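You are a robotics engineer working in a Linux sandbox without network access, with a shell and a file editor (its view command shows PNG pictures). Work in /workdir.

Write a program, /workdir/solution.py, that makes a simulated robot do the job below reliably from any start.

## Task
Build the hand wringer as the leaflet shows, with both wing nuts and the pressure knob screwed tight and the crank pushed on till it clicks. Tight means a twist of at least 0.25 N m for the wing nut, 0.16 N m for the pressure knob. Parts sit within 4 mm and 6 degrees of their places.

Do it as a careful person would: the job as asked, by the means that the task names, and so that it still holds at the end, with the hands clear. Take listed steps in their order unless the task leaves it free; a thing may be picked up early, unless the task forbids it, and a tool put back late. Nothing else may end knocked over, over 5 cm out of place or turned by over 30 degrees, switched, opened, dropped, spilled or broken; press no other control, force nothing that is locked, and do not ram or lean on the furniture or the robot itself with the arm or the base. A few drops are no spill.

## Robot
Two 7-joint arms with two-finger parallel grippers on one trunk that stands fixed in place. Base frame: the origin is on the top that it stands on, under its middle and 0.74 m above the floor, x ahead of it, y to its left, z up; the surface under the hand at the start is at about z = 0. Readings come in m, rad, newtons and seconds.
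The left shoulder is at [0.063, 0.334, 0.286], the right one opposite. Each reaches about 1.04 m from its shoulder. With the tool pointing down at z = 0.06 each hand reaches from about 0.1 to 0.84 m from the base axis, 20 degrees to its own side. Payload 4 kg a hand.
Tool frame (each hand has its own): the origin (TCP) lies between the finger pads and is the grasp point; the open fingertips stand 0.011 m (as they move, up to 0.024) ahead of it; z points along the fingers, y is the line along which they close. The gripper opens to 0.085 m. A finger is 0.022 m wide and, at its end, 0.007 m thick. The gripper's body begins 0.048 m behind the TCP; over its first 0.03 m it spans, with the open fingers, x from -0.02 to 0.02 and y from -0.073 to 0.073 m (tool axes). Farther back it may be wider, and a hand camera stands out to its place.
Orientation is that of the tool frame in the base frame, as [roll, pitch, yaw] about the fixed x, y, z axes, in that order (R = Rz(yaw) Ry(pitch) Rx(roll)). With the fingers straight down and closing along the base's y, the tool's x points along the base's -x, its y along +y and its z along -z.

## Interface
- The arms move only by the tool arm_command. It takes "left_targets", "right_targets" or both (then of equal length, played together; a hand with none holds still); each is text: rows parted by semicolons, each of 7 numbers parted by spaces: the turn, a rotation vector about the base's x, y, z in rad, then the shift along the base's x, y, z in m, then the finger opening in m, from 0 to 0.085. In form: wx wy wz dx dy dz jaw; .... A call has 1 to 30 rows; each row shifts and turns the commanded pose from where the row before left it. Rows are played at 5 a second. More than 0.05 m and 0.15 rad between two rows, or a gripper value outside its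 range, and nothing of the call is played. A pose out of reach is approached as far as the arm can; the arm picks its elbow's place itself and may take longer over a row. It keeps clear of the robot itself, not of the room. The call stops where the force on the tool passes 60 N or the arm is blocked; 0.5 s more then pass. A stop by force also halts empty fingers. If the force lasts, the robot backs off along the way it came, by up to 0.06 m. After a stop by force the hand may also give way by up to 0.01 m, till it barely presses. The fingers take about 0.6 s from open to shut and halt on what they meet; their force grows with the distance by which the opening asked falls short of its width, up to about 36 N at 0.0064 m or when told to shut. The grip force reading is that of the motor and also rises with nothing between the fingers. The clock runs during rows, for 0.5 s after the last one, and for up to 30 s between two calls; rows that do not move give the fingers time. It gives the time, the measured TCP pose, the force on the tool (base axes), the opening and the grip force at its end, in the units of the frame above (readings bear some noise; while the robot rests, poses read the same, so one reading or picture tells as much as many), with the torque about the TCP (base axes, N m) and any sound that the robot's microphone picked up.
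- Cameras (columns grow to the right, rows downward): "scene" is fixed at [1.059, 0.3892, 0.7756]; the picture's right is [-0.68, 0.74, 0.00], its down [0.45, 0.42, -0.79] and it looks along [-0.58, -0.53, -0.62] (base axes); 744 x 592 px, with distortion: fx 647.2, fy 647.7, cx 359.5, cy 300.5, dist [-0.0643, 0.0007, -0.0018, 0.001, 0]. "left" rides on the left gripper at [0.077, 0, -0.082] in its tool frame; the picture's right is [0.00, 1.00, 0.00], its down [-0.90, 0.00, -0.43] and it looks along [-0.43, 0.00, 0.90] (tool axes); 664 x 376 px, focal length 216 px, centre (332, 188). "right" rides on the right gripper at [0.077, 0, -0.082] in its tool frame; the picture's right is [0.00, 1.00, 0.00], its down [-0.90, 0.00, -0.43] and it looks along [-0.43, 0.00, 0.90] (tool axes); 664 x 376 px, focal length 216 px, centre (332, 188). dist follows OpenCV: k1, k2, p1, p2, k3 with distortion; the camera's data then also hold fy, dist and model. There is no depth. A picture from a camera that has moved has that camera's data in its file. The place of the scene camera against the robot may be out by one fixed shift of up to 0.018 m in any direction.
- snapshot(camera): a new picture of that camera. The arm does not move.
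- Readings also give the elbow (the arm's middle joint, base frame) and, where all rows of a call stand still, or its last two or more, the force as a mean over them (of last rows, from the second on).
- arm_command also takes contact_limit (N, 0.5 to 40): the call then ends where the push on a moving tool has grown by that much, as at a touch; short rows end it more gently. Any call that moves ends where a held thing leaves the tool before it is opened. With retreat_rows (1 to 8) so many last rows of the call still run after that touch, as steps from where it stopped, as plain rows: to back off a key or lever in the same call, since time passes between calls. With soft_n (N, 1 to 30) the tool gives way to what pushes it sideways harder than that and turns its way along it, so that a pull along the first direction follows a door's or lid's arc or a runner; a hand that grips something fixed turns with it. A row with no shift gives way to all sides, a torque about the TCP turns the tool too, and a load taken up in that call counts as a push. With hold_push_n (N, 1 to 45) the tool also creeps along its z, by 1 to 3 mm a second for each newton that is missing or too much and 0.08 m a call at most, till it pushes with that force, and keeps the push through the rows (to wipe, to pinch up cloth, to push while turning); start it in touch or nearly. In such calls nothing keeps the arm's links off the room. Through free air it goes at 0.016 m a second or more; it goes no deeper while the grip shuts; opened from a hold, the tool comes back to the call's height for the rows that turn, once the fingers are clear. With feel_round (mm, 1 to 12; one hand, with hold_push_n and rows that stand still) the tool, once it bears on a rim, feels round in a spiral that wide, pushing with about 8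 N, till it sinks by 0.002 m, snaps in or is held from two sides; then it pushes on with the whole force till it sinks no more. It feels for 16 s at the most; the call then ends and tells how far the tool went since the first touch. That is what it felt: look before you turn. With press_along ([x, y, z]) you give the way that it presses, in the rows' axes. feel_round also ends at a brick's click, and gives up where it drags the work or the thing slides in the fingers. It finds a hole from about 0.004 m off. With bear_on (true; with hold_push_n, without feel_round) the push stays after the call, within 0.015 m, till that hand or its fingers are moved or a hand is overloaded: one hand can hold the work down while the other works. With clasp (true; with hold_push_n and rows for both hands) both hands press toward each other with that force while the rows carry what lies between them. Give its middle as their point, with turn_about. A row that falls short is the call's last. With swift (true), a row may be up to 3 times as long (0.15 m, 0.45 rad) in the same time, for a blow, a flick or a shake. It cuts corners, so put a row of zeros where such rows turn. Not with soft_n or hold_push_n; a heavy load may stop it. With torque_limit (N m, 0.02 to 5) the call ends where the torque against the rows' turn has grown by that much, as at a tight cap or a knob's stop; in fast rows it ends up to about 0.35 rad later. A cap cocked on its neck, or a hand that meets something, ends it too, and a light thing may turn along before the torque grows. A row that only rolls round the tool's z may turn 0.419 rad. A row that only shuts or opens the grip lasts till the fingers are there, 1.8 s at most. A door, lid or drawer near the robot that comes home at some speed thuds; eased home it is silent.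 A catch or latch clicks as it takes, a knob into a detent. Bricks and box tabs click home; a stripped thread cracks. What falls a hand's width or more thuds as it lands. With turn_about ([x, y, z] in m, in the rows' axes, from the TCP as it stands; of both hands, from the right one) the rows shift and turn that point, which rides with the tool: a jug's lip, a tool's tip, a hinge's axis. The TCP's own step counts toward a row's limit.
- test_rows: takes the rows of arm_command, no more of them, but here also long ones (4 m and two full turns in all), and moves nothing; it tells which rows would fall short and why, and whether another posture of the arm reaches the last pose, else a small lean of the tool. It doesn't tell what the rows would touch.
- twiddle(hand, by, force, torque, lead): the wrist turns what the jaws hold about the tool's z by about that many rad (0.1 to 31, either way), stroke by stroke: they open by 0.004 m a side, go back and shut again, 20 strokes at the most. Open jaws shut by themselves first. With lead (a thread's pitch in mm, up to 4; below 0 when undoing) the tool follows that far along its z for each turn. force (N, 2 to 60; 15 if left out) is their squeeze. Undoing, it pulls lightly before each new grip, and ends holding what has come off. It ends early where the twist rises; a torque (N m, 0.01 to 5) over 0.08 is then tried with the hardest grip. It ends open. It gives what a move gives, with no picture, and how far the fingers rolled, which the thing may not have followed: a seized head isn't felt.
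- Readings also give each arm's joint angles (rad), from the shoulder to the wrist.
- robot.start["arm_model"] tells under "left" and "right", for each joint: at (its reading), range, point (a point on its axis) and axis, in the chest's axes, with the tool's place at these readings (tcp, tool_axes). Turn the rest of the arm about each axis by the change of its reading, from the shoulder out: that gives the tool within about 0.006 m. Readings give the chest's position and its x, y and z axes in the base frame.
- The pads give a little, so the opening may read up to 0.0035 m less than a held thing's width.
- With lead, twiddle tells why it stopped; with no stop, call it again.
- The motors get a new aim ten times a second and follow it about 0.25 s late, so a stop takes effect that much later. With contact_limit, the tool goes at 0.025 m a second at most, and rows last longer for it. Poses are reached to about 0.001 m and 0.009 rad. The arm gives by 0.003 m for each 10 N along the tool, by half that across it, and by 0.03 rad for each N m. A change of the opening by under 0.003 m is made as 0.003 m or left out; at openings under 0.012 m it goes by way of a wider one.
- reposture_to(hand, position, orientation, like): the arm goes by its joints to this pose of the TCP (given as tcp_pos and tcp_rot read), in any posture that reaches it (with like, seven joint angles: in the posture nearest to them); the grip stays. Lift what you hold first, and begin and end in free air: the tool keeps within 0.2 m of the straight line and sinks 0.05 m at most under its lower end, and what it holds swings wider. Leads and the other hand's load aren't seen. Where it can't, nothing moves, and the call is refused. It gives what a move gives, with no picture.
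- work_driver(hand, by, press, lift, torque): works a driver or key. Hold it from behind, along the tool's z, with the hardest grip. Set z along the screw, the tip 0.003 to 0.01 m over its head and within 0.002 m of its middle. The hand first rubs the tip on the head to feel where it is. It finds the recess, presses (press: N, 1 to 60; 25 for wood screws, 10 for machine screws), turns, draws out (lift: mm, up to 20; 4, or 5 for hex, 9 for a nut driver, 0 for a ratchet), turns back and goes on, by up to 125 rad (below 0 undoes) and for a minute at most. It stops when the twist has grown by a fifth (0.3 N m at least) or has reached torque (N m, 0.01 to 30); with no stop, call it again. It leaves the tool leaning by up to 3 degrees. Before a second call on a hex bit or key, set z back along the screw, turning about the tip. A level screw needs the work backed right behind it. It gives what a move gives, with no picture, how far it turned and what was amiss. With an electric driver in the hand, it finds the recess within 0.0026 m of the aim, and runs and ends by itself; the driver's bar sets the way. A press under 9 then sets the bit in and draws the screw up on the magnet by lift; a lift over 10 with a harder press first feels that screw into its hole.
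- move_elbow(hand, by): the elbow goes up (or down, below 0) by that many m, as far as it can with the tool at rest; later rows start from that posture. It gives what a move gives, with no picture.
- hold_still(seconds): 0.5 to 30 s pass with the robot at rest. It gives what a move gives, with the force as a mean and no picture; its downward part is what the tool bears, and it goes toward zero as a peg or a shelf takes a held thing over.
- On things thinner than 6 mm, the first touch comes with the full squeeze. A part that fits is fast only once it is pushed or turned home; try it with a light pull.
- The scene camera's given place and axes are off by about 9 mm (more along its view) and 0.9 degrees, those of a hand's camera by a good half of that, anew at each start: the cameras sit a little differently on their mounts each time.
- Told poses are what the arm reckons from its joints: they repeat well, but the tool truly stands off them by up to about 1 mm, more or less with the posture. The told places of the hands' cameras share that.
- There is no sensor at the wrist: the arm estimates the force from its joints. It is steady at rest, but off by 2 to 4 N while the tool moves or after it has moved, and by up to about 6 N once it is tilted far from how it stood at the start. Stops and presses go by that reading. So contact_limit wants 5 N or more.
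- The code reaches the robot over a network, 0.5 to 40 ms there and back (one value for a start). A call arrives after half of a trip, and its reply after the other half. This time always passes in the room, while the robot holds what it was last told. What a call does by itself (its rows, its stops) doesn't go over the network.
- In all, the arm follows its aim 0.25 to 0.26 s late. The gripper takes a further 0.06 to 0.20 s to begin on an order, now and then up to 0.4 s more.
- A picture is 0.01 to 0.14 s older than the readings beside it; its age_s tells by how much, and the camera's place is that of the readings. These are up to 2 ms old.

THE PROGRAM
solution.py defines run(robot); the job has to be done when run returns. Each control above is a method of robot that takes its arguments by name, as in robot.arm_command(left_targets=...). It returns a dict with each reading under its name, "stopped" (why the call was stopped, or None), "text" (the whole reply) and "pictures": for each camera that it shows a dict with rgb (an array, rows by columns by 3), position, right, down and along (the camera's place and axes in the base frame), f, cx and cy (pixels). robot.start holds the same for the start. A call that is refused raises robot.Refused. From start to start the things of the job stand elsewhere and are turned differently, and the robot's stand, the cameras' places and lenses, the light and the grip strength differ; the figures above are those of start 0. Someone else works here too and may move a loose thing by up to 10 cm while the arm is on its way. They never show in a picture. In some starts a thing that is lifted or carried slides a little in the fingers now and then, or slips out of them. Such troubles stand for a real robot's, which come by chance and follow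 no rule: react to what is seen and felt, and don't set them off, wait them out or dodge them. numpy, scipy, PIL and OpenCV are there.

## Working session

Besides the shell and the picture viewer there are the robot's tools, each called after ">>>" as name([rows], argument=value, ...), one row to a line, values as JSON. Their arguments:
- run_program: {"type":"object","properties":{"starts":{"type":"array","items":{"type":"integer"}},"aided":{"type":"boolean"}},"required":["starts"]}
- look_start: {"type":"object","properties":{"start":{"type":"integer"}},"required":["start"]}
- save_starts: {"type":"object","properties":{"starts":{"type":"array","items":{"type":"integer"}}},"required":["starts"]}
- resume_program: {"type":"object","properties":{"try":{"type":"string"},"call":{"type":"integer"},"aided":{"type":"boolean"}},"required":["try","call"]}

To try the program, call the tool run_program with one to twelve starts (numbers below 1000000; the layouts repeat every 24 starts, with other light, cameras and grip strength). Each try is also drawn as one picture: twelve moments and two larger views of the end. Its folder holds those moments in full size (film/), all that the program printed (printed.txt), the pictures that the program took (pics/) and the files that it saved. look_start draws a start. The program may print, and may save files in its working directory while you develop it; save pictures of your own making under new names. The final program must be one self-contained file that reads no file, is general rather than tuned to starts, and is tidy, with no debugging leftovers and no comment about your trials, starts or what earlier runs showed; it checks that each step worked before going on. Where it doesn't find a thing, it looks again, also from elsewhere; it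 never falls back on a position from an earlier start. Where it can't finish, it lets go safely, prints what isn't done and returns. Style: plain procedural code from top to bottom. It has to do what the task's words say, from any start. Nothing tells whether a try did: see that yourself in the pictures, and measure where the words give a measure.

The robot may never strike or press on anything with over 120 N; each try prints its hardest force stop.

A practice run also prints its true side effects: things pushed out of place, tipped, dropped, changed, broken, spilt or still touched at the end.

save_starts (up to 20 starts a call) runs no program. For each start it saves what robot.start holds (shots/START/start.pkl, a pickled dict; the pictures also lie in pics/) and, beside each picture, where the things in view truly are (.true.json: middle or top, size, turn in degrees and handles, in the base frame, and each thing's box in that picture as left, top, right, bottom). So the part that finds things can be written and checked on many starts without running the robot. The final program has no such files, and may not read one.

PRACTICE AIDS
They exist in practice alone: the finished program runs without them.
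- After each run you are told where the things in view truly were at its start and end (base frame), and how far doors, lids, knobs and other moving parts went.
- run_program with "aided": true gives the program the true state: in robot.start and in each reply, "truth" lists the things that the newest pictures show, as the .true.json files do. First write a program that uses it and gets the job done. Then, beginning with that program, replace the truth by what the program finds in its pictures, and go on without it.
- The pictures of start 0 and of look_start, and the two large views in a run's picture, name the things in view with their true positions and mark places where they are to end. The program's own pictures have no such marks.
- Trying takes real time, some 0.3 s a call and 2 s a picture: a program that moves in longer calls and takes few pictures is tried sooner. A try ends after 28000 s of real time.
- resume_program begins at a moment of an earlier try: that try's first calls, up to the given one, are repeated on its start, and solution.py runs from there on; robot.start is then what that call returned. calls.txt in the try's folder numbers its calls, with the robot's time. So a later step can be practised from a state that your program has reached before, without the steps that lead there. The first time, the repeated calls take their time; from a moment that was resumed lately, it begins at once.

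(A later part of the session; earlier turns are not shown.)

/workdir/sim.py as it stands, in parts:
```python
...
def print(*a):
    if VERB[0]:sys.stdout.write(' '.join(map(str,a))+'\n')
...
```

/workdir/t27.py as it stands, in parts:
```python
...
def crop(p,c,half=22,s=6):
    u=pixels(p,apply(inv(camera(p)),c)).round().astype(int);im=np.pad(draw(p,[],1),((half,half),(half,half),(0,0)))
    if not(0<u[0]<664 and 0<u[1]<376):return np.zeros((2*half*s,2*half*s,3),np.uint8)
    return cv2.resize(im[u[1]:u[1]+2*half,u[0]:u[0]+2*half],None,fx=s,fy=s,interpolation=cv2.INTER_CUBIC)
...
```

>>> run_program(starts=[192,193,194,195,196,197,198,199,200,201])

```text
start 192: the program ran to its end; ended at 1834 s after 850 calls; force stops 0; side effects: none; picture: runs/049_start192/film.png
truly, at the start (base frame, m): drip pan middle [0.475, 0.198, 0.011], turned 157.0 degrees; lower bearing middle [0.453, -0.41, 0.013], turned 70.0 degrees; upper bearing middle [0.57, -0.595, 0.013], turned 24.0 degrees; lower bearing middle [0.368, -0.457, 0.013], turned -27.0 degrees; upper bearing middle [0.548, -0.531, 0.013], turned 165.0 degrees; lower roller middle [0.364, -0.537, 0.026], turned 93.0 degrees; upper roller middle [0.385, -0.616, 0.026], turned 93.0 degrees; leaf spring middle [0.373, 0.064, 0.01], turned 178.0 degrees; top bar middle [0.356, -0.771, 0.01], turned 15.0 degrees; wringer washer middle [0.559, -0.277, 0.017], turned 89.0 degrees; wringer washer middle [0.56, -0.223, 0.017], turned 89.0 degrees; feed board middle [0.312, -0.044, 0.006], turned -162.0 degrees; wing nut middle [0.497, -0.148, 0.011], turned 93.0 degrees; wing nut middle [0.49, -0.345, 0.011], turned 140.0 degrees; pressure knob middle [0.47, -0.253, 0.017], turned 14.0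 degrees; wringer crank middle [0.56, 0.022, 0.012], turned 163.0 degrees
truly, at the end (base frame, m): drip pan middle [0.325, -0.288, 0.027], turned -90.0 degrees; lower bearing middle [0.325, -0.403, 0.069], turned 90.0 degrees; upper bearing middle [0.325, -0.179, 0.127], turned 90.0 degrees; lower bearing middle [0.326, -0.179, 0.069], turned 90.0 degrees; upper bearing middle [0.325, -0.403, 0.127], turned -90.0 degrees; lower roller middle [0.324, -0.275, 0.078], turned 0.0 degrees; upper roller middle [0.324, -0.292, 0.118], turned -180.0 degrees; leaf spring middle [0.326, -0.291, 0.149], turned -90.0 degrees; top bar middle [0.325, -0.29, 0.175], turned 90.0 degrees; wringer washer middle [0.306, -0.178, 0.178], turned -77.0 degrees; wringer washer middle [0.344, -0.402, 0.178], turned -48.0 degrees; feed board middle [0.381, -0.29, 0.086], turned 90.0 degrees; wing nut middle [0.306, -0.178, 0.19], turned -68.0 degrees; wing nut middle [0.344, -0.402, 0.19], turned -104.0 degrees; pressure knob middle [0.325, -0.29, 0.185], turned -112.0 degrees; wringer crank middle [0.326, -0.11, 0.052], turned 0.0 degrees
The wringer is built.

start 193: the program ran to its end; ended at 1730 s after 826 calls; force stops 0; side effects: none; picture: runs/049_start193/film.png
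truly, at the start (base frame, m): drip pan middle [0.245, 0.255, 0.011], turned 3.0 degrees; lower bearing middle [0.438, -0.158, 0.013], turned 4.0 degrees; upper bearing middle [0.521, -0.302, 0.013], turned -55.0 degrees; lower bearing middle [0.461, -0.514, 0.013], turned -167.0 degrees; upper bearing middle [0.434, -0.242, 0.013], turned 26.0 degrees; lower roller middle [0.27, -0.527, 0.026], turned 100.0 degrees; upper roller middle [0.301, -0.603, 0.026], turned 100.0 degrees; leaf spring middle [0.298, 0.071, 0.01], turned 175.0 degrees; top bar middle [0.259, -0.791, 0.01], turned -147.0 degrees; wringer washer middle [0.513, -0.182, 0.017], turned 91.0 degrees; wringer washer middle [0.513, -0.128, 0.017], turned 91.0 degrees; feed board middle [0.283, -0.02, 0.006], turned 12.0 degrees; wing nut middle [0.358, -0.419, 0.011], turned -10.0 degrees; wing nut middle [0.491, 0.012, 0.011], turned -124.0 degrees; pressure knob middle [0.481, -0.411, 0.017], turned -14.0 degrees; wringer crank middle [0.439, 0.179, 0.012], turned -139.0 degrees
truly, at the end (base frame, m): drip pan middle [0.276, -0.24, 0.027], turned 90.0 degrees; lower bearing middle [0.275, -0.353, 0.069], turned -90.0 degrees; upper bearing middle [0.275, -0.129, 0.127], turned 90.0 degrees; lower bearing middle [0.276, -0.129, 0.069], turned -90.0 degrees; upper bearing middle [0.275, -0.353, 0.126], turned 90.0 degrees; lower roller middle [0.275, -0.225, 0.078], turned 0.0 degrees; upper roller middle [0.274, -0.242, 0.118], turned -179.0 degrees; leaf spring middle [0.276, -0.241, 0.149], turned 90.0 degrees; top bar middle [0.275, -0.24, 0.175], turned -90.0 degrees; wringer washer middle [0.294, -0.352, 0.178], turned -37.0 degrees; wringer washer middle [0.257, -0.128, 0.178], turned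 -63.0 degrees; feed board middle [0.331, -0.24, 0.086], turned -90.0 degrees; wing nut middle [0.294, -0.352, 0.19], turned 76.0 degrees; wing nut middle [0.256, -0.128, 0.19], turned -52.0 degrees; pressure knob middle [0.275, -0.24, 0.185], turned -46.0 degrees; wringer crank middle [0.275, -0.06, 0.052], turned 0.0 degrees
The wringer is built.

start 194: the program ran to its end; ended at 1698 s after 804 calls; force stops 0; side effects: none; picture: runs/049_start194/film.png
truly, at the start (base frame, m): drip pan middle [0.46, 0.196, 0.011], turned 176.0 degrees; lower bearing middle [0.449, -0.283, 0.013], turned 174.0 degrees; upper bearing middle [0.516, -0.476, 0.013], turned -103.0 degrees; lower bearing middle [0.447, -0.382, 0.013], turned -99.0 degrees; upper bearing middle [0.56, -0.551, 0.013], turned -142.0 degrees; lower roller middle [0.311, -0.511, 0.026], turned 102.0 degrees; upper roller middle [0.344, -0.585, 0.026], turned 102.0 degrees; leaf spring middle [0.328, 0.048, 0.01], turned -179.0 degrees; top bar middle [0.409, -0.717, 0.01], turned 175.0 degrees; wringer washer middle [0.54, -0.311, 0.017], turned 85.0 degrees; wringer washer middle [0.545, -0.258, 0.017], turned 85.0 degrees; feed board middle [0.324, -0.012, 0.006], turned 179.0 degrees; wing nut middle [0.404, -0.103, 0.011], turned -4.0 degrees; wing nut middle [0.504, -0.031, 0.011], turned 84.0 degrees; pressure knob middle [0.308, -0.118, 0.017], turned 24.0 degrees; wringer crank middle [0.461, -0.189, 0.012], turned 131.0 degrees
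truly, at the end (base frame, m): drip pan middle [0.325, -0.287, 0.027], turned -90.0 degrees; lower bearing middle [0.325, -0.402, 0.069], turned -90.0 degrees; upper bearing middle [0.325, -0.402, 0.127], turned -90.0 degrees; lower bearing middle [0.326, -0.179, 0.069], turned -90.0 degrees; upper bearing middle [0.325, -0.178, 0.127], turned -90.0 degrees; lower roller middle [0.325, -0.275, 0.078], turned 0.0 degrees; upper roller middle [0.324, -0.292, 0.118], turned -180.0 degrees; leaf spring middle [0.326, -0.291, 0.149], turned 90.0 degrees; top bar middle [0.325, -0.29, 0.175], turned -90.0 degrees; feed board middle [0.381, -0.29, 0.086], turned 90.0 degrees; wing nut middle [0.344, -0.402, 0.19], turned -108.0 degrees; wing nut middle [0.306, -0.178, 0.19], turned -66.0 degrees; pressure knob middle [0.325, -0.29, 0.185], turned -26.0 degrees; wringer crank middle [0.327, -0.11, 0.052], turned 0.0 degrees; roller rest middle [0.336, -0.546, 0.008], turned 102.0 degrees; leaflet middle [0.008, -0.612, 0.133], turned 88.0 degrees
The wringer is built.

start 195: the program ran to its end; ended at 1747 s after 829 calls; force stops 0; side effects: none; picture: runs/049_start195/film.png
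truly, at the start (base frame, m): drip pan middle [0.279, 0.227, 0.011], turned -18.0 degrees; lower bearing middle [0.439, -0.159, 0.013], turned 102.0 degrees; upper bearing middle [0.473, -0.446, 0.013], turned -7.0 degrees; lower bearing middle [0.22, -0.389, 0.013], turned -97.0 degrees; upper bearing middle [0.428, -0.078, 0.013], turned 158.0 degrees; lower roller middle [0.393, -0.539, 0.026], turned 90.0 degrees; upper roller middle [0.41, -0.619, 0.026], turned 90.0 degrees; leaf spring middle [0.275, 0.072, 0.01], turned -169.0 degrees; top bar middle [0.254, -0.802, 0.01], turned 82.0 degrees; wringer washer middle [0.462, -0.372, 0.017], turned 84.0 degrees; wringer washer middle [0.468, -0.318, 0.017], turned 84.0 degrees; feed board middle [0.337, -0.012, 0.006], turned -177.0 degrees; wing nut middle [0.537, -0.203, 0.011], turned -82.0 degrees; wing nut middle [0.521, -0.139, 0.011], turned 25.0 degrees; pressure knob middle [0.345, -0.089, 0.017], turned 51.0 degrees; wringer crank middle [0.56, 0.022, 0.012], turned 38.0 degrees
truly, at the end (base frame, m): drip pan middle [0.325, -0.29, 0.027], turned 90.0 degrees; lower bearing middle [0.326, -0.179, 0.069], turned 90.0 degrees; upper bearing middle [0.325, -0.402, 0.127], turned 90.0 degrees; lower bearing middle [0.325, -0.402, 0.069], turned -90.0 degrees; upper bearing middle [0.325, -0.179, 0.127], turned -90.0 degrees; lower roller middle [0.325, -0.275, 0.078], turned 0.0 degrees; upper roller middle [0.324, -0.292, 0.118], turned -180.0 degrees; leaf spring middle [0.326, -0.291, 0.149], turned 90.0 degrees; top bar middle [0.326, -0.289, 0.175], turned -90.0 degrees; wringer washer middle [0.306, -0.178, 0.178], turned 85.0 degrees; wringer washer middle [0.345, -0.402, 0.178], turned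 120.0 degrees; feed board middle [0.381, -0.29, 0.086], turned 90.0 degrees; wing nut middle [0.344, -0.402, 0.19], turned 78.0 degrees; wing nut middle [0.306, -0.178, 0.19], turned 123.0 degrees; pressure knob middle [0.326, -0.289, 0.185], turned -55.0 degrees; wringer crank middle [0.326, -0.11, 0.052], turned 0.0 degrees
The wringer is built.

start 196: the program ran to its end; ended at 1714 s after 788 calls; force stops 0; side effects: none; picture: runs/049_start196/film.png
truly, at the start (base frame, m): drip pan middle [0.198, 0.255, 0.011], turned 102.0 degrees; lower bearing middle [0.455, -0.371, 0.013], turned -114.0 degrees; upper bearing middle [0.378, -0.375, 0.013], turned 76.0 degrees; lower bearing middle [0.461, -0.125, 0.013], turned -30.0 degrees; upper bearing middle [0.552, -0.292, 0.013], turned 50.0 degrees; lower roller middle [0.415, -0.442, 0.026], turned 90.0 degrees; upper roller middle [0.433, -0.522, 0.026], turned 90.0 degrees; leaf spring middle [0.482, 0.275, 0.01], turned -10.0 degrees; top bar middle [0.423, -0.645, 0.01], turned -11.0 degrees; wringer washer middle [0.538, -0.172, 0.017], turned 90.0 degrees; wringer washer middle [0.538, -0.118, 0.017], turned 90.0 degrees; feed board middle [0.359, 0.056, 0.006], turned 170.0 degrees; wing nut middle [0.518, -0.362, 0.011], turned -94.0 degrees; wing nut middle [0.456, -0.266, 0.011], turned -102.0 degrees; pressure knob middle [0.372, -0.027, 0.017], turned 170.0 degrees; wringer crank middle [0.518, 0.148, 0.012], turned -14.0 degrees
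truly, at the end (base frame, m): drip pan middle [0.325, -0.19, 0.027], turned -90.0 degrees; lower bearing middle [0.326, -0.079, 0.069], turned -90.0 degrees; upper bearing middle [0.325, -0.302, 0.127], turned 90.0 degrees; lower bearing middle [0.325, -0.302, 0.069], turned -90.0 degrees; upper bearing middle [0.325, -0.078, 0.127], turned -90.0 degrees; lower roller middle [0.325, -0.175, 0.078], turned 0.0 degrees; upper roller middle [0.324, -0.191, 0.118], turned -180.0 degrees; leaf spring middle [0.326, -0.191, 0.149], turned -90.0 degrees; top bar middle [0.325, -0.19, 0.175], turned 90.0 degrees; wringer washer middle [0.306, -0.078, 0.178], turned -72.0 degrees; wringer washer middle [0.344, -0.302, 0.178], turned -31.0 degrees; feed board middle [0.381, -0.189, 0.086], turned -90.0 degrees; wing nut middle [0.344, -0.302, 0.19], turned 83.0 degrees; wing nut middle [0.306, -0.078, 0.19], turned 137.0 degrees; pressure knob middle [0.325, -0.19, 0.185], turned -37.0 degrees; wringer crank middle [0.325, -0.01, 0.052], turned 0.0 degrees
The wringer is built.

start 197: the program ran to its end; ended at 1753 s after 828 calls; force stops 0; side effects: none; picture: runs/049_start197/film.png
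truly, at the start (base frame, m): drip pan middle [0.488, 0.142, 0.011], turned -152.0 degrees; lower bearing middle [0.498, -0.385, 0.013], turned 59.0 degrees; upper bearing middle [0.467, -0.476, 0.013], turned -179.0 degrees; lower bearing middle [0.314, -0.481, 0.013], turned 69.0 degrees; upper bearing middle [0.449, -0.276, 0.013], turned -91.0 degrees; lower roller middle [0.404, -0.554, 0.026], turned 90.0 degrees; upper roller middle [0.421, -0.634, 0.026], turned 90.0 degrees; leaf spring middle [0.311, 0.165, 0.01], turned -72.0 degrees; top bar middle [0.368, -0.807, 0.01], turned 1.0 degrees; wringer washer middle [0.554, -0.26, 0.017], turned 103.0 degrees; wringer washer middle [0.542, -0.208, 0.017], turned 103.0 degrees; feed board middle [0.262, -0.057, 0.006], turned -175.0 degrees; wing nut middle [0.411, -0.484, 0.011], turned -144.0 degrees; wing nut middle [0.441, -0.107, 0.011], turned 161.0 degrees; pressure knob middle [0.594, -0.219, 0.017], turned 115.0 degrees; wringer crank middle [0.5, -0.014, 0.012], turned 74.0 degrees
truly, at the end (base frame, m): drip pan middle [0.325, -0.291, 0.027], turned -90.0 degrees; lower bearing middle [0.325, -0.403, 0.069], turned 90.0 degrees; upper bearing middle [0.325, -0.179, 0.127], turned -90.0 degrees; lower bearing middle [0.326, -0.179, 0.069], turned 90.0 degrees; upper bearing middle [0.325, -0.403, 0.127], turned 90.0 degrees; lower roller middle [0.325, -0.275, 0.078], turned 0.0 degrees; upper roller middle [0.324, -0.292, 0.118], turned 180.0 degrees; leaf spring middle [0.326, -0.291, 0.149], turned 90.0 degrees; top bar middle [0.325, -0.289, 0.175], turned -90.0 degrees; feed board middle [0.381, -0.289, 0.086], turned 90.0 degrees; wing nut middle [0.306, -0.178, 0.19], turned 112.0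 degrees; wing nut middle [0.344, -0.402, 0.19], turned -115.0 degrees; pressure knob middle [0.325, -0.289, 0.185], turned -68.0 degrees; wringer crank middle [0.325, -0.11, 0.052], turned -1.0 degrees; leaflet middle [0.066, -0.641, 0.133], turned 95.0 degrees; roller rest middle [0.421, -0.594, 0.008], turned 90.0 degrees
The wringer is built.

start 198: the program ran to its end; ended at 1849 s after 862 calls; force stops 0; side effects: none; picture: runs/049_start198/film.png
truly, at the start (base frame, m): drip pan middle [0.395, 0.107, 0.011], turned -148.0 degrees; lower bearing middle [0.563, -0.331, 0.013], turned 7.0 degrees; upper bearing middle [0.559, -0.454, 0.013], turned -175.0 degrees; lower bearing middle [0.343, -0.478, 0.013], turned -173.0 degrees; upper bearing middle [0.422, -0.471, 0.013], turned -26.0 degrees; lower roller middle [0.431, -0.557, 0.026], turned 85.0 degrees; upper roller middle [0.441, -0.639, 0.026], turned 85.0 degrees; leaf spring middle [0.229, -0.1, 0.01], turned -177.0 degrees; top bar middle [0.347, -0.82, 0.01], turned -29.0 degrees; wringer washer middle [0.5, -0.287, 0.017], turned 90.0 degrees; wringer washer middle [0.5, -0.233, 0.017], turned 90.0 degrees; feed board middle [0.35, -0.019, 0.006], turned -176.0 degrees; wing nut middle [0.48, -0.39, 0.011], turned -122.0 degrees; wing nut middle [0.556, 0.088, 0.011], turned 4.0 degrees; pressure knob middle [0.298, -0.063, 0.012], turned -95.0 degrees; wringer crank middle [0.559, -0.014, 0.012], turned 162.0 degrees
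truly, at the end (base frame, m): drip pan middle [0.325, -0.29, 0.027], turned 90.0 degrees; lower bearing middle [0.325, -0.403, 0.069], turned 90.0 degrees; upper bearing middle [0.325, -0.403, 0.126], turned -90.0 degrees; lower bearing middle [0.326, -0.179, 0.069], turned -90.0 degrees; upper bearing middle [0.325, -0.179, 0.127], turned 90.0 degrees; lower roller middle [0.325, -0.275, 0.078], turned 0.0 degrees; upper roller middle [0.324, -0.292, 0.118], turned 168.0 degrees; leaf spring middle [0.326, -0.288, 0.149], turned -90.0 degrees; top bar middle [0.325, -0.29, 0.175], turned -90.0 degrees; wringer washer middle [0.306, -0.178, 0.178], turned -7.0 degrees; wringer washer middle [0.344, -0.402, 0.178], turned -83.0 degrees; feed board middle [0.381, -0.29, 0.086], turned 90.0 degrees; wing nut middle [0.344, -0.402, 0.19], turned 68.0 degrees; wing nut middle [0.306, -0.178, 0.19], turned -70.0 degrees; pressure knob middle [0.325, -0.29, 0.185], turned -17.0 degrees; wringer crank middle [0.325, -0.11, 0.052], turned 0.0 degrees
Trying again: the lower roller slipped out of the fingers.
Trying again: the upper roller slipped out of the fingers.
The wringer is built.

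start 199: the program ran to its end; ended at 1911 s after 903 calls; force stops 0; side effects: none; picture: runs/049_start199/film.png
truly, at the start (base frame, m): drip pan middle [0.308, 0.268, 0.011], turned -89.0 degrees; lower bearing middle [0.151, -0.333, 0.013], turned 174.0 degrees; upper bearing middle [0.46, -0.369, 0.013], turned 94.0 degrees; lower bearing middle [0.402, -0.157, 0.013], turned -172.0 degrees; upper bearing middle [0.455, -0.273, 0.013], turned -21.0 degrees; lower roller middle [0.354, -0.495, 0.026], turned 95.0 degrees; upper roller middle [0.379, -0.573, 0.026], turned 95.0 degrees; leaf spring middle [0.248, 0.111, 0.01], turned -176.0 degrees; top bar middle [0.331, -0.761, 0.01], turned 111.0 degrees; wringer washer middle [0.505, -0.176, 0.017], turned 96.0 degrees; wringer washer middle [0.5, -0.123, 0.017], turned 96.0 degrees; feed board middle [0.3, -0.021, 0.006], turned -21.0 degrees; wing nut middle [0.501, 0.034, 0.011], turned -99.0 degrees; wing nut middle [0.517, -0.277, 0.011], turned 91.0 degrees; pressure knob middle [0.394, 0.023, 0.017], turned 61.0 degrees; wringer crank middle [0.471, 0.192, 0.012], turned 177.0 degrees
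truly, at the end (base frame, m): drip pan middle [0.275, -0.237, 0.027], turned 90.0 degrees; lower bearing middle [0.276, -0.129, 0.069], turned 90.0 degrees; upper bearing middle [0.275, -0.353, 0.126], turned 90.0 degrees; lower bearing middle [0.276, -0.353, 0.069], turned -90.0 degrees; upper bearing middle [0.275, -0.129, 0.127], turned 90.0 degrees; lower roller middle [0.275, -0.225, 0.078], turned 0.0 degrees; upper roller middle [0.274, -0.242, 0.118], turned -179.0 degrees; leaf spring middle [0.276, -0.241, 0.149], turned -90.0 degrees; top bar middle [0.276, -0.24, 0.175], turned -90.0 degrees; wringer washer middle [0.294, -0.352, 0.178], turned -40.0 degrees; wringer washer middle [0.256, -0.128, 0.178], turned -67.0 degrees; feed board middle [0.331, -0.24, 0.086], turned 90.0 degrees; wing nut middle [0.256, -0.128, 0.19], turned 125.0 degrees; wing nut middle [0.294, -0.352, 0.19], turned -95.0 degrees; pressure knob middle [0.276, -0.24, 0.185], turned -78.0 degrees; wringer crank middle [0.274, -0.06, 0.052], turned -180.0 degrees
Trying again: the lower bearing slipped out of the fingers.
Trying again: the lower bearing slipped out of the fingers.
The wringer is built.

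start 200: the program ran to its end; ended at 2137 s after 1036 calls; force stops 0; side effects: none; picture: runs/049_start200/film.png
truly, at the start (base frame, m): drip pan middle [0.357, 0.173, 0.011], turned -148.0 degrees; lower bearing middle [0.183, -0.39, 0.013], turned 153.0 degrees; upper bearing middle [0.557, -0.542, 0.013], turned 167.0 degrees; lower bearing middle [0.469, -0.323, 0.013], turned -2.0 degrees; upper bearing middle [0.529, -0.399, 0.013], turned -103.0 degrees; lower roller middle [0.349, -0.522, 0.026], turned 92.0 degrees; upper roller middle [0.369, -0.601, 0.026], turned 92.0 degrees; leaf spring middle [0.375, 0.045, 0.01], turned -180.0 degrees; top bar middle [0.42, -0.749, 0.01], turned -164.0 degrees; wringer washer middle [0.538, -0.272, 0.017], turned 90.0 degrees; wringer washer middle [0.538, -0.218, 0.017], turned 90.0 degrees; feed board middle [0.393, -0.067, 0.006], turned -6.0 degrees; wing nut middle [0.516, -0.451, 0.011], turned 33.0 degrees; wing nut middle [0.441, -0.415, 0.011], turned 67.0 degrees; pressure knob middle [0.384, -0.036, 0.028], turned 105.0 degrees; wringer crank middle [0.581, 0.0, 0.012], turned -105.0 degrees
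truly, at the end (base frame, m): drip pan middle [0.325, -0.289, 0.027], turned 90.0 degrees; lower bearing middle [0.325, -0.403, 0.069], turned -90.0 degrees; upper bearing middle [0.325, -0.179, 0.127], turned -90.0 degrees; lower bearing middle [0.326, -0.179, 0.069], turned -90.0 degrees; upper bearing middle [0.325, -0.402, 0.127], turned -90.0 degrees; lower roller middle [0.325, -0.275, 0.078], turned 0.0 degrees; upper roller middle [0.324, -0.291, 0.118], turned -180.0 degrees; leaf spring middle [0.326, -0.291, 0.149], turned -90.0 degrees; top bar middle [0.325, -0.289, 0.175], turned 90.0 degrees; wringer washer middle [0.306, -0.178, 0.178], turned 84.0 degrees; wringer washer middle [0.344, -0.402, 0.178], turned -37.0 degrees; feed board middle [0.382, -0.29, 0.086], turned 90.0 degrees; wing nut middle [0.306, -0.178, 0.19], turned -68.0 degrees; wing nut middle [0.344, -0.402, 0.19], turned -118.0 degrees; pressure knob middle [0.325, -0.289, 0.185], turned -51.0 degrees; wringer crank middle [0.326, -0.11, 0.052], turned 0.0 degrees
Trying again: the drip pan slipped out of the fingers.
Trying again: the lower roller slipped out of the fingers.
Trying again: the lower roller slipped out of the fingers.
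Trying again: the washer slipped out of the fingers.
Trying again: the wing nut slipped out of the fingers.
The wringer is built.

start 201: the program ran to its end; ended at 1684 s after 819 calls; force stops 0; side effects: none; picture: runs/049_start201/film.png
truly, at the start (base frame, m): drip pan middle [0.401, 0.209, 0.011], turned 12.0 degrees; lower bearing middle [0.251, -0.467, 0.013], turned 166.0 degrees; upper bearing middle [0.228, -0.406, 0.013], turned -165.0 degrees; lower bearing middle [0.382, -0.1, 0.013], turned 143.0 degrees; upper bearing middle [0.563, -0.148, 0.013], turned -145.0 degrees; lower roller middle [0.368, -0.579, 0.026], turned 93.0 degrees; upper roller middle [0.389, -0.658, 0.026], turned 93.0 degrees; leaf spring middle [0.309, 0.069, 0.01], turned 12.0 degrees; top bar middle [0.37, -0.814, 0.01], turned 8.0 degrees; wringer washer middle [0.525, -0.348, 0.017], turned 81.0 degrees; wringer washer middle [0.533, -0.294, 0.017], turned 81.0 degrees; feed board middle [0.36, -0.02, 0.006], turned -180.0 degrees; wing nut middle [0.436, -0.504, 0.011], turned 154.0 degrees; wing nut middle [0.481, -0.141, 0.011], turned -103.0 degrees; pressure knob middle [0.344, -0.04, 0.028], turned -122.0 degrees; wringer crank middle [0.489, 0.063, 0.012], turned 88.0 degrees
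truly, at the end (base frame, m): drip pan middle [0.325, -0.289, 0.027], turned -90.0 degrees; lower bearing middle [0.325, -0.402, 0.069], turned -90.0 degrees; upper bearing middle [0.325, -0.178, 0.127], turned -90.0 degrees; lower bearing middle [0.326, -0.179, 0.069], turned 90.0 degrees; upper bearing middle [0.325, -0.402, 0.127], turned -90.0 degrees; lower roller middle [0.325, -0.275, 0.078], turned 0.0 degrees; upper roller middle [0.324, -0.292, 0.118], turned -180.0 degrees; leaf spring middle [0.326, -0.291, 0.149], turned 90.0 degrees; top bar middle [0.325, -0.29, 0.175], turned 90.0 degrees; feed board middle [0.381, -0.29, 0.086], turned -90.0 degrees; wing nut middle [0.344, -0.402, 0.19], turned -128.0 degrees; wing nut middle [0.306, -0.178, 0.19], turned 111.0 degrees; pressure knob middle [0.325, -0.29, 0.185], turned 119.0 degrees; wringer crank middle [0.326, -0.11, 0.052], turned 0.0 degrees; leaflet middle [0.04, -0.643, 0.133], turned 100.0 degrees; roller rest middle [0.386, -0.618, 0.008], turned 93.0 degrees
The wringer is built.
```

```bash
cd /workdir && md5sum solution.py runs/049_start*/solution.py | awk '{print $1}' | sort | uniq -c; cat runs/049_*/printed.txt | sort | uniq -c; ls runs/049_start198/film; python3 -c "
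from PIL import Image
print(Image.open('runs/049_start198/film.png').size)"; grep -n "#" solution.py | grep -iv "# -----" | cut -c1-150 | head -40
```

```text
     11 9931f99452c601313031b8a288129358
     10 The wringer is built.
      1 Trying again: the drip pan slipped out of the fingers.
      2 Trying again: the lower bearing slipped out of the fingers.
      3 Trying again: the lower roller slipped out of the fingers.
      1 Trying again: the upper roller slipped out of the fingers.
      1 Trying again: the washer slipped out of the fingers.
      1 Trying again: the wing nut slipped out of the fingers.
00_0s.png
01_54s.png
02_95s.png
03_197s.png
04_282s.png
05_459s.png
06_636s.png
07_929s.png
08_1092s.png
09_1350s.png
10_1579s.png
11_1849s.png
(1280, 1000)
230:# The ways each kind can lie: which of its own directions points down, and the turn after which it looks the same.
241:# The height at which a kind's outline is sought when it lies on the top.
245:# The heights at which the rack and the roller rest hold their parts.
619:# Means and spreads of log(red / green), log(blue / green) and log(green), each less that of the wooden top.
1761:            # Let go on the rim of its foot, a fallen nut tips upright; one on its head is first laid on its side.
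1823:# Each kind's seat in the frame (x, y, z), the height from which it goes down, and how far it may slide by itself.
1829:# How far above its seat a nut or knob may first meet its thread, and the twist up to which it is turned.
1956:    # A firm squeeze shoots a washer out from between the very tips.
2063:        # The fingertips reach the top bar sooner than a washer does.
```

View /workdir/runs/049_start198/film.png

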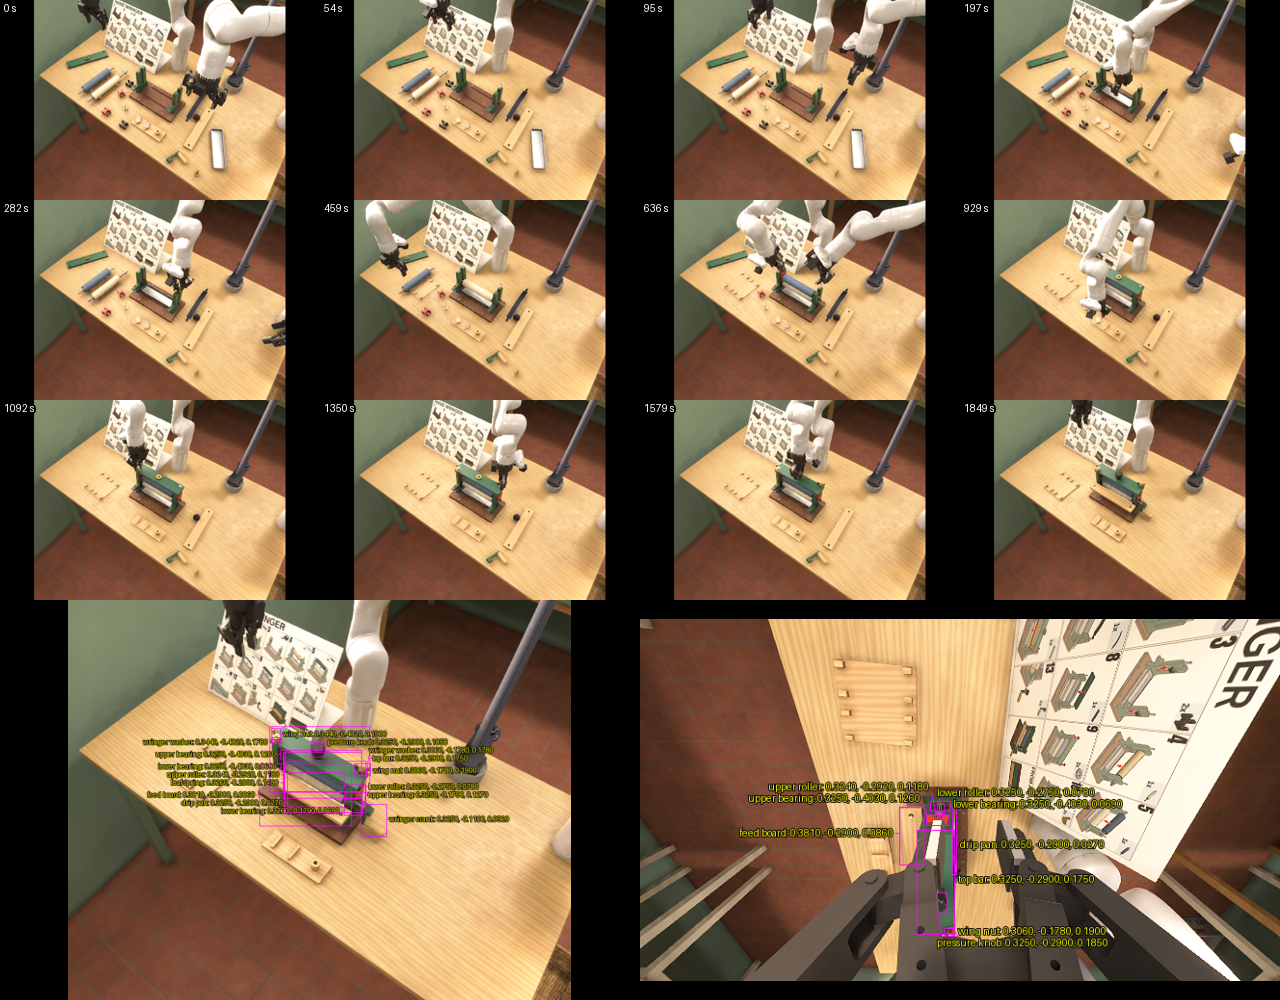

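```bash
cd /workdir && python3 - <<'EOF'
from PIL import Image, ImageDraw
import glob
im=Image.new('RGB',(1500,1000))
for i,s in enumerate((194,197,198,201)):
    p=Image.open(sorted(glob.glob(f'runs/049_start{s}/film/*.png'))[-1]).convert('RGB')
    c=p.crop((210,150,510,440)).resize((517,500),Image.LANCZOS);ImageDraw.Draw(c).text((5,5),str(s),fill='red')
    im.paste(c,(750*(i%2),500*(i//2)))
    im.paste(p.resize((233,185)),(750*(i%2)+517,500*(i//2)))
im.save('v/a.png')
EOF
```

```text
(no output)
```

View /workdir/v/a.png

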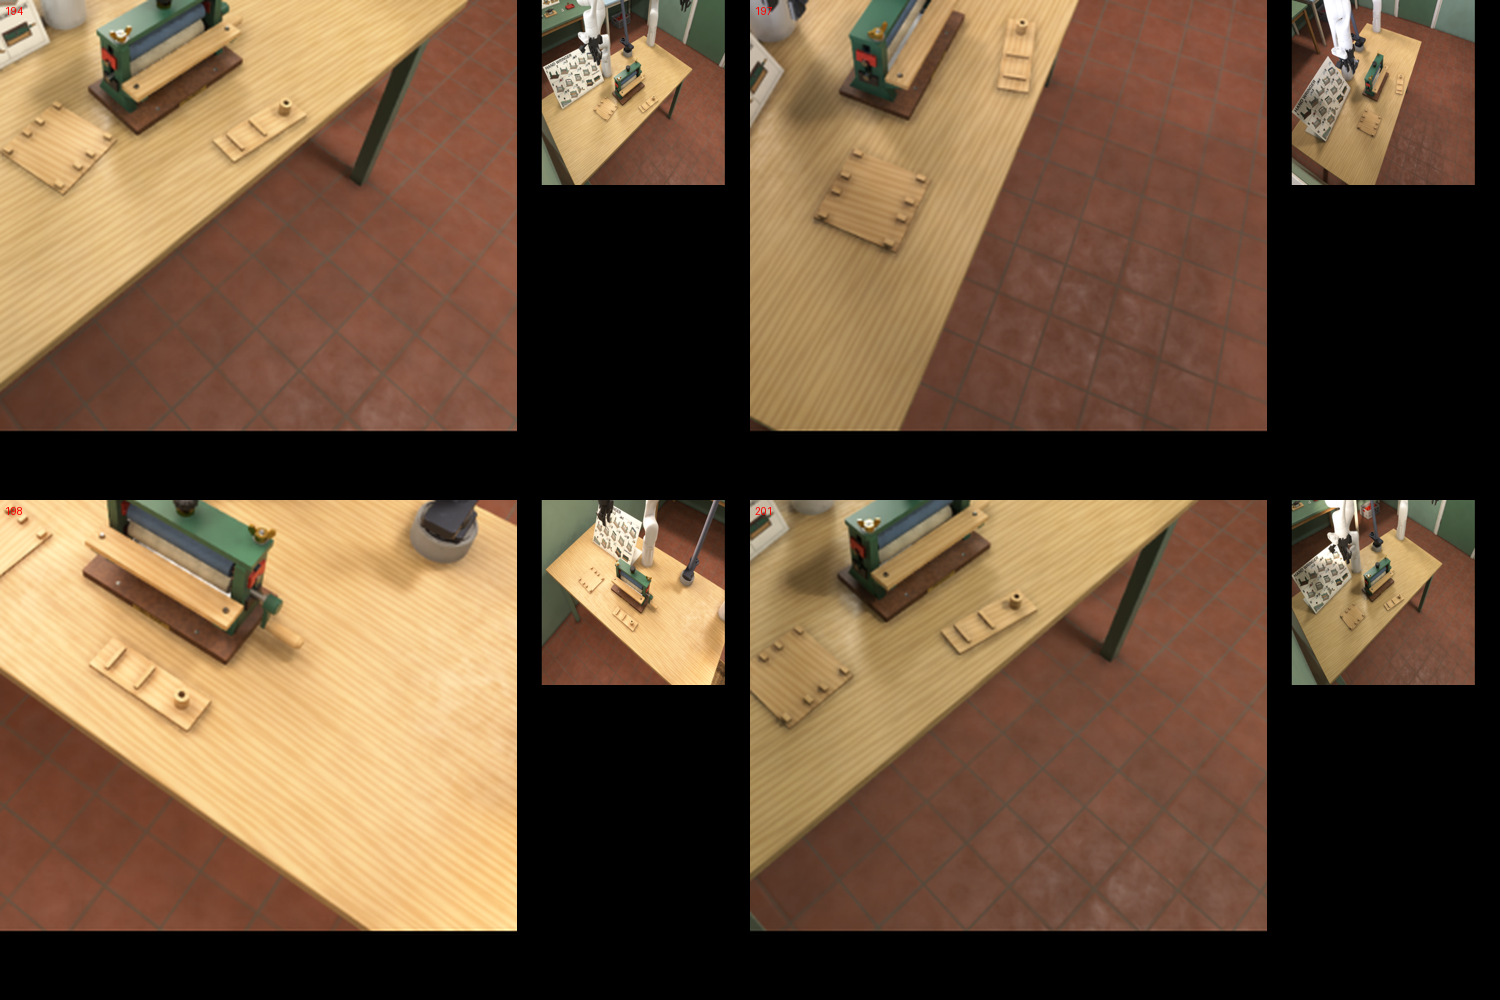

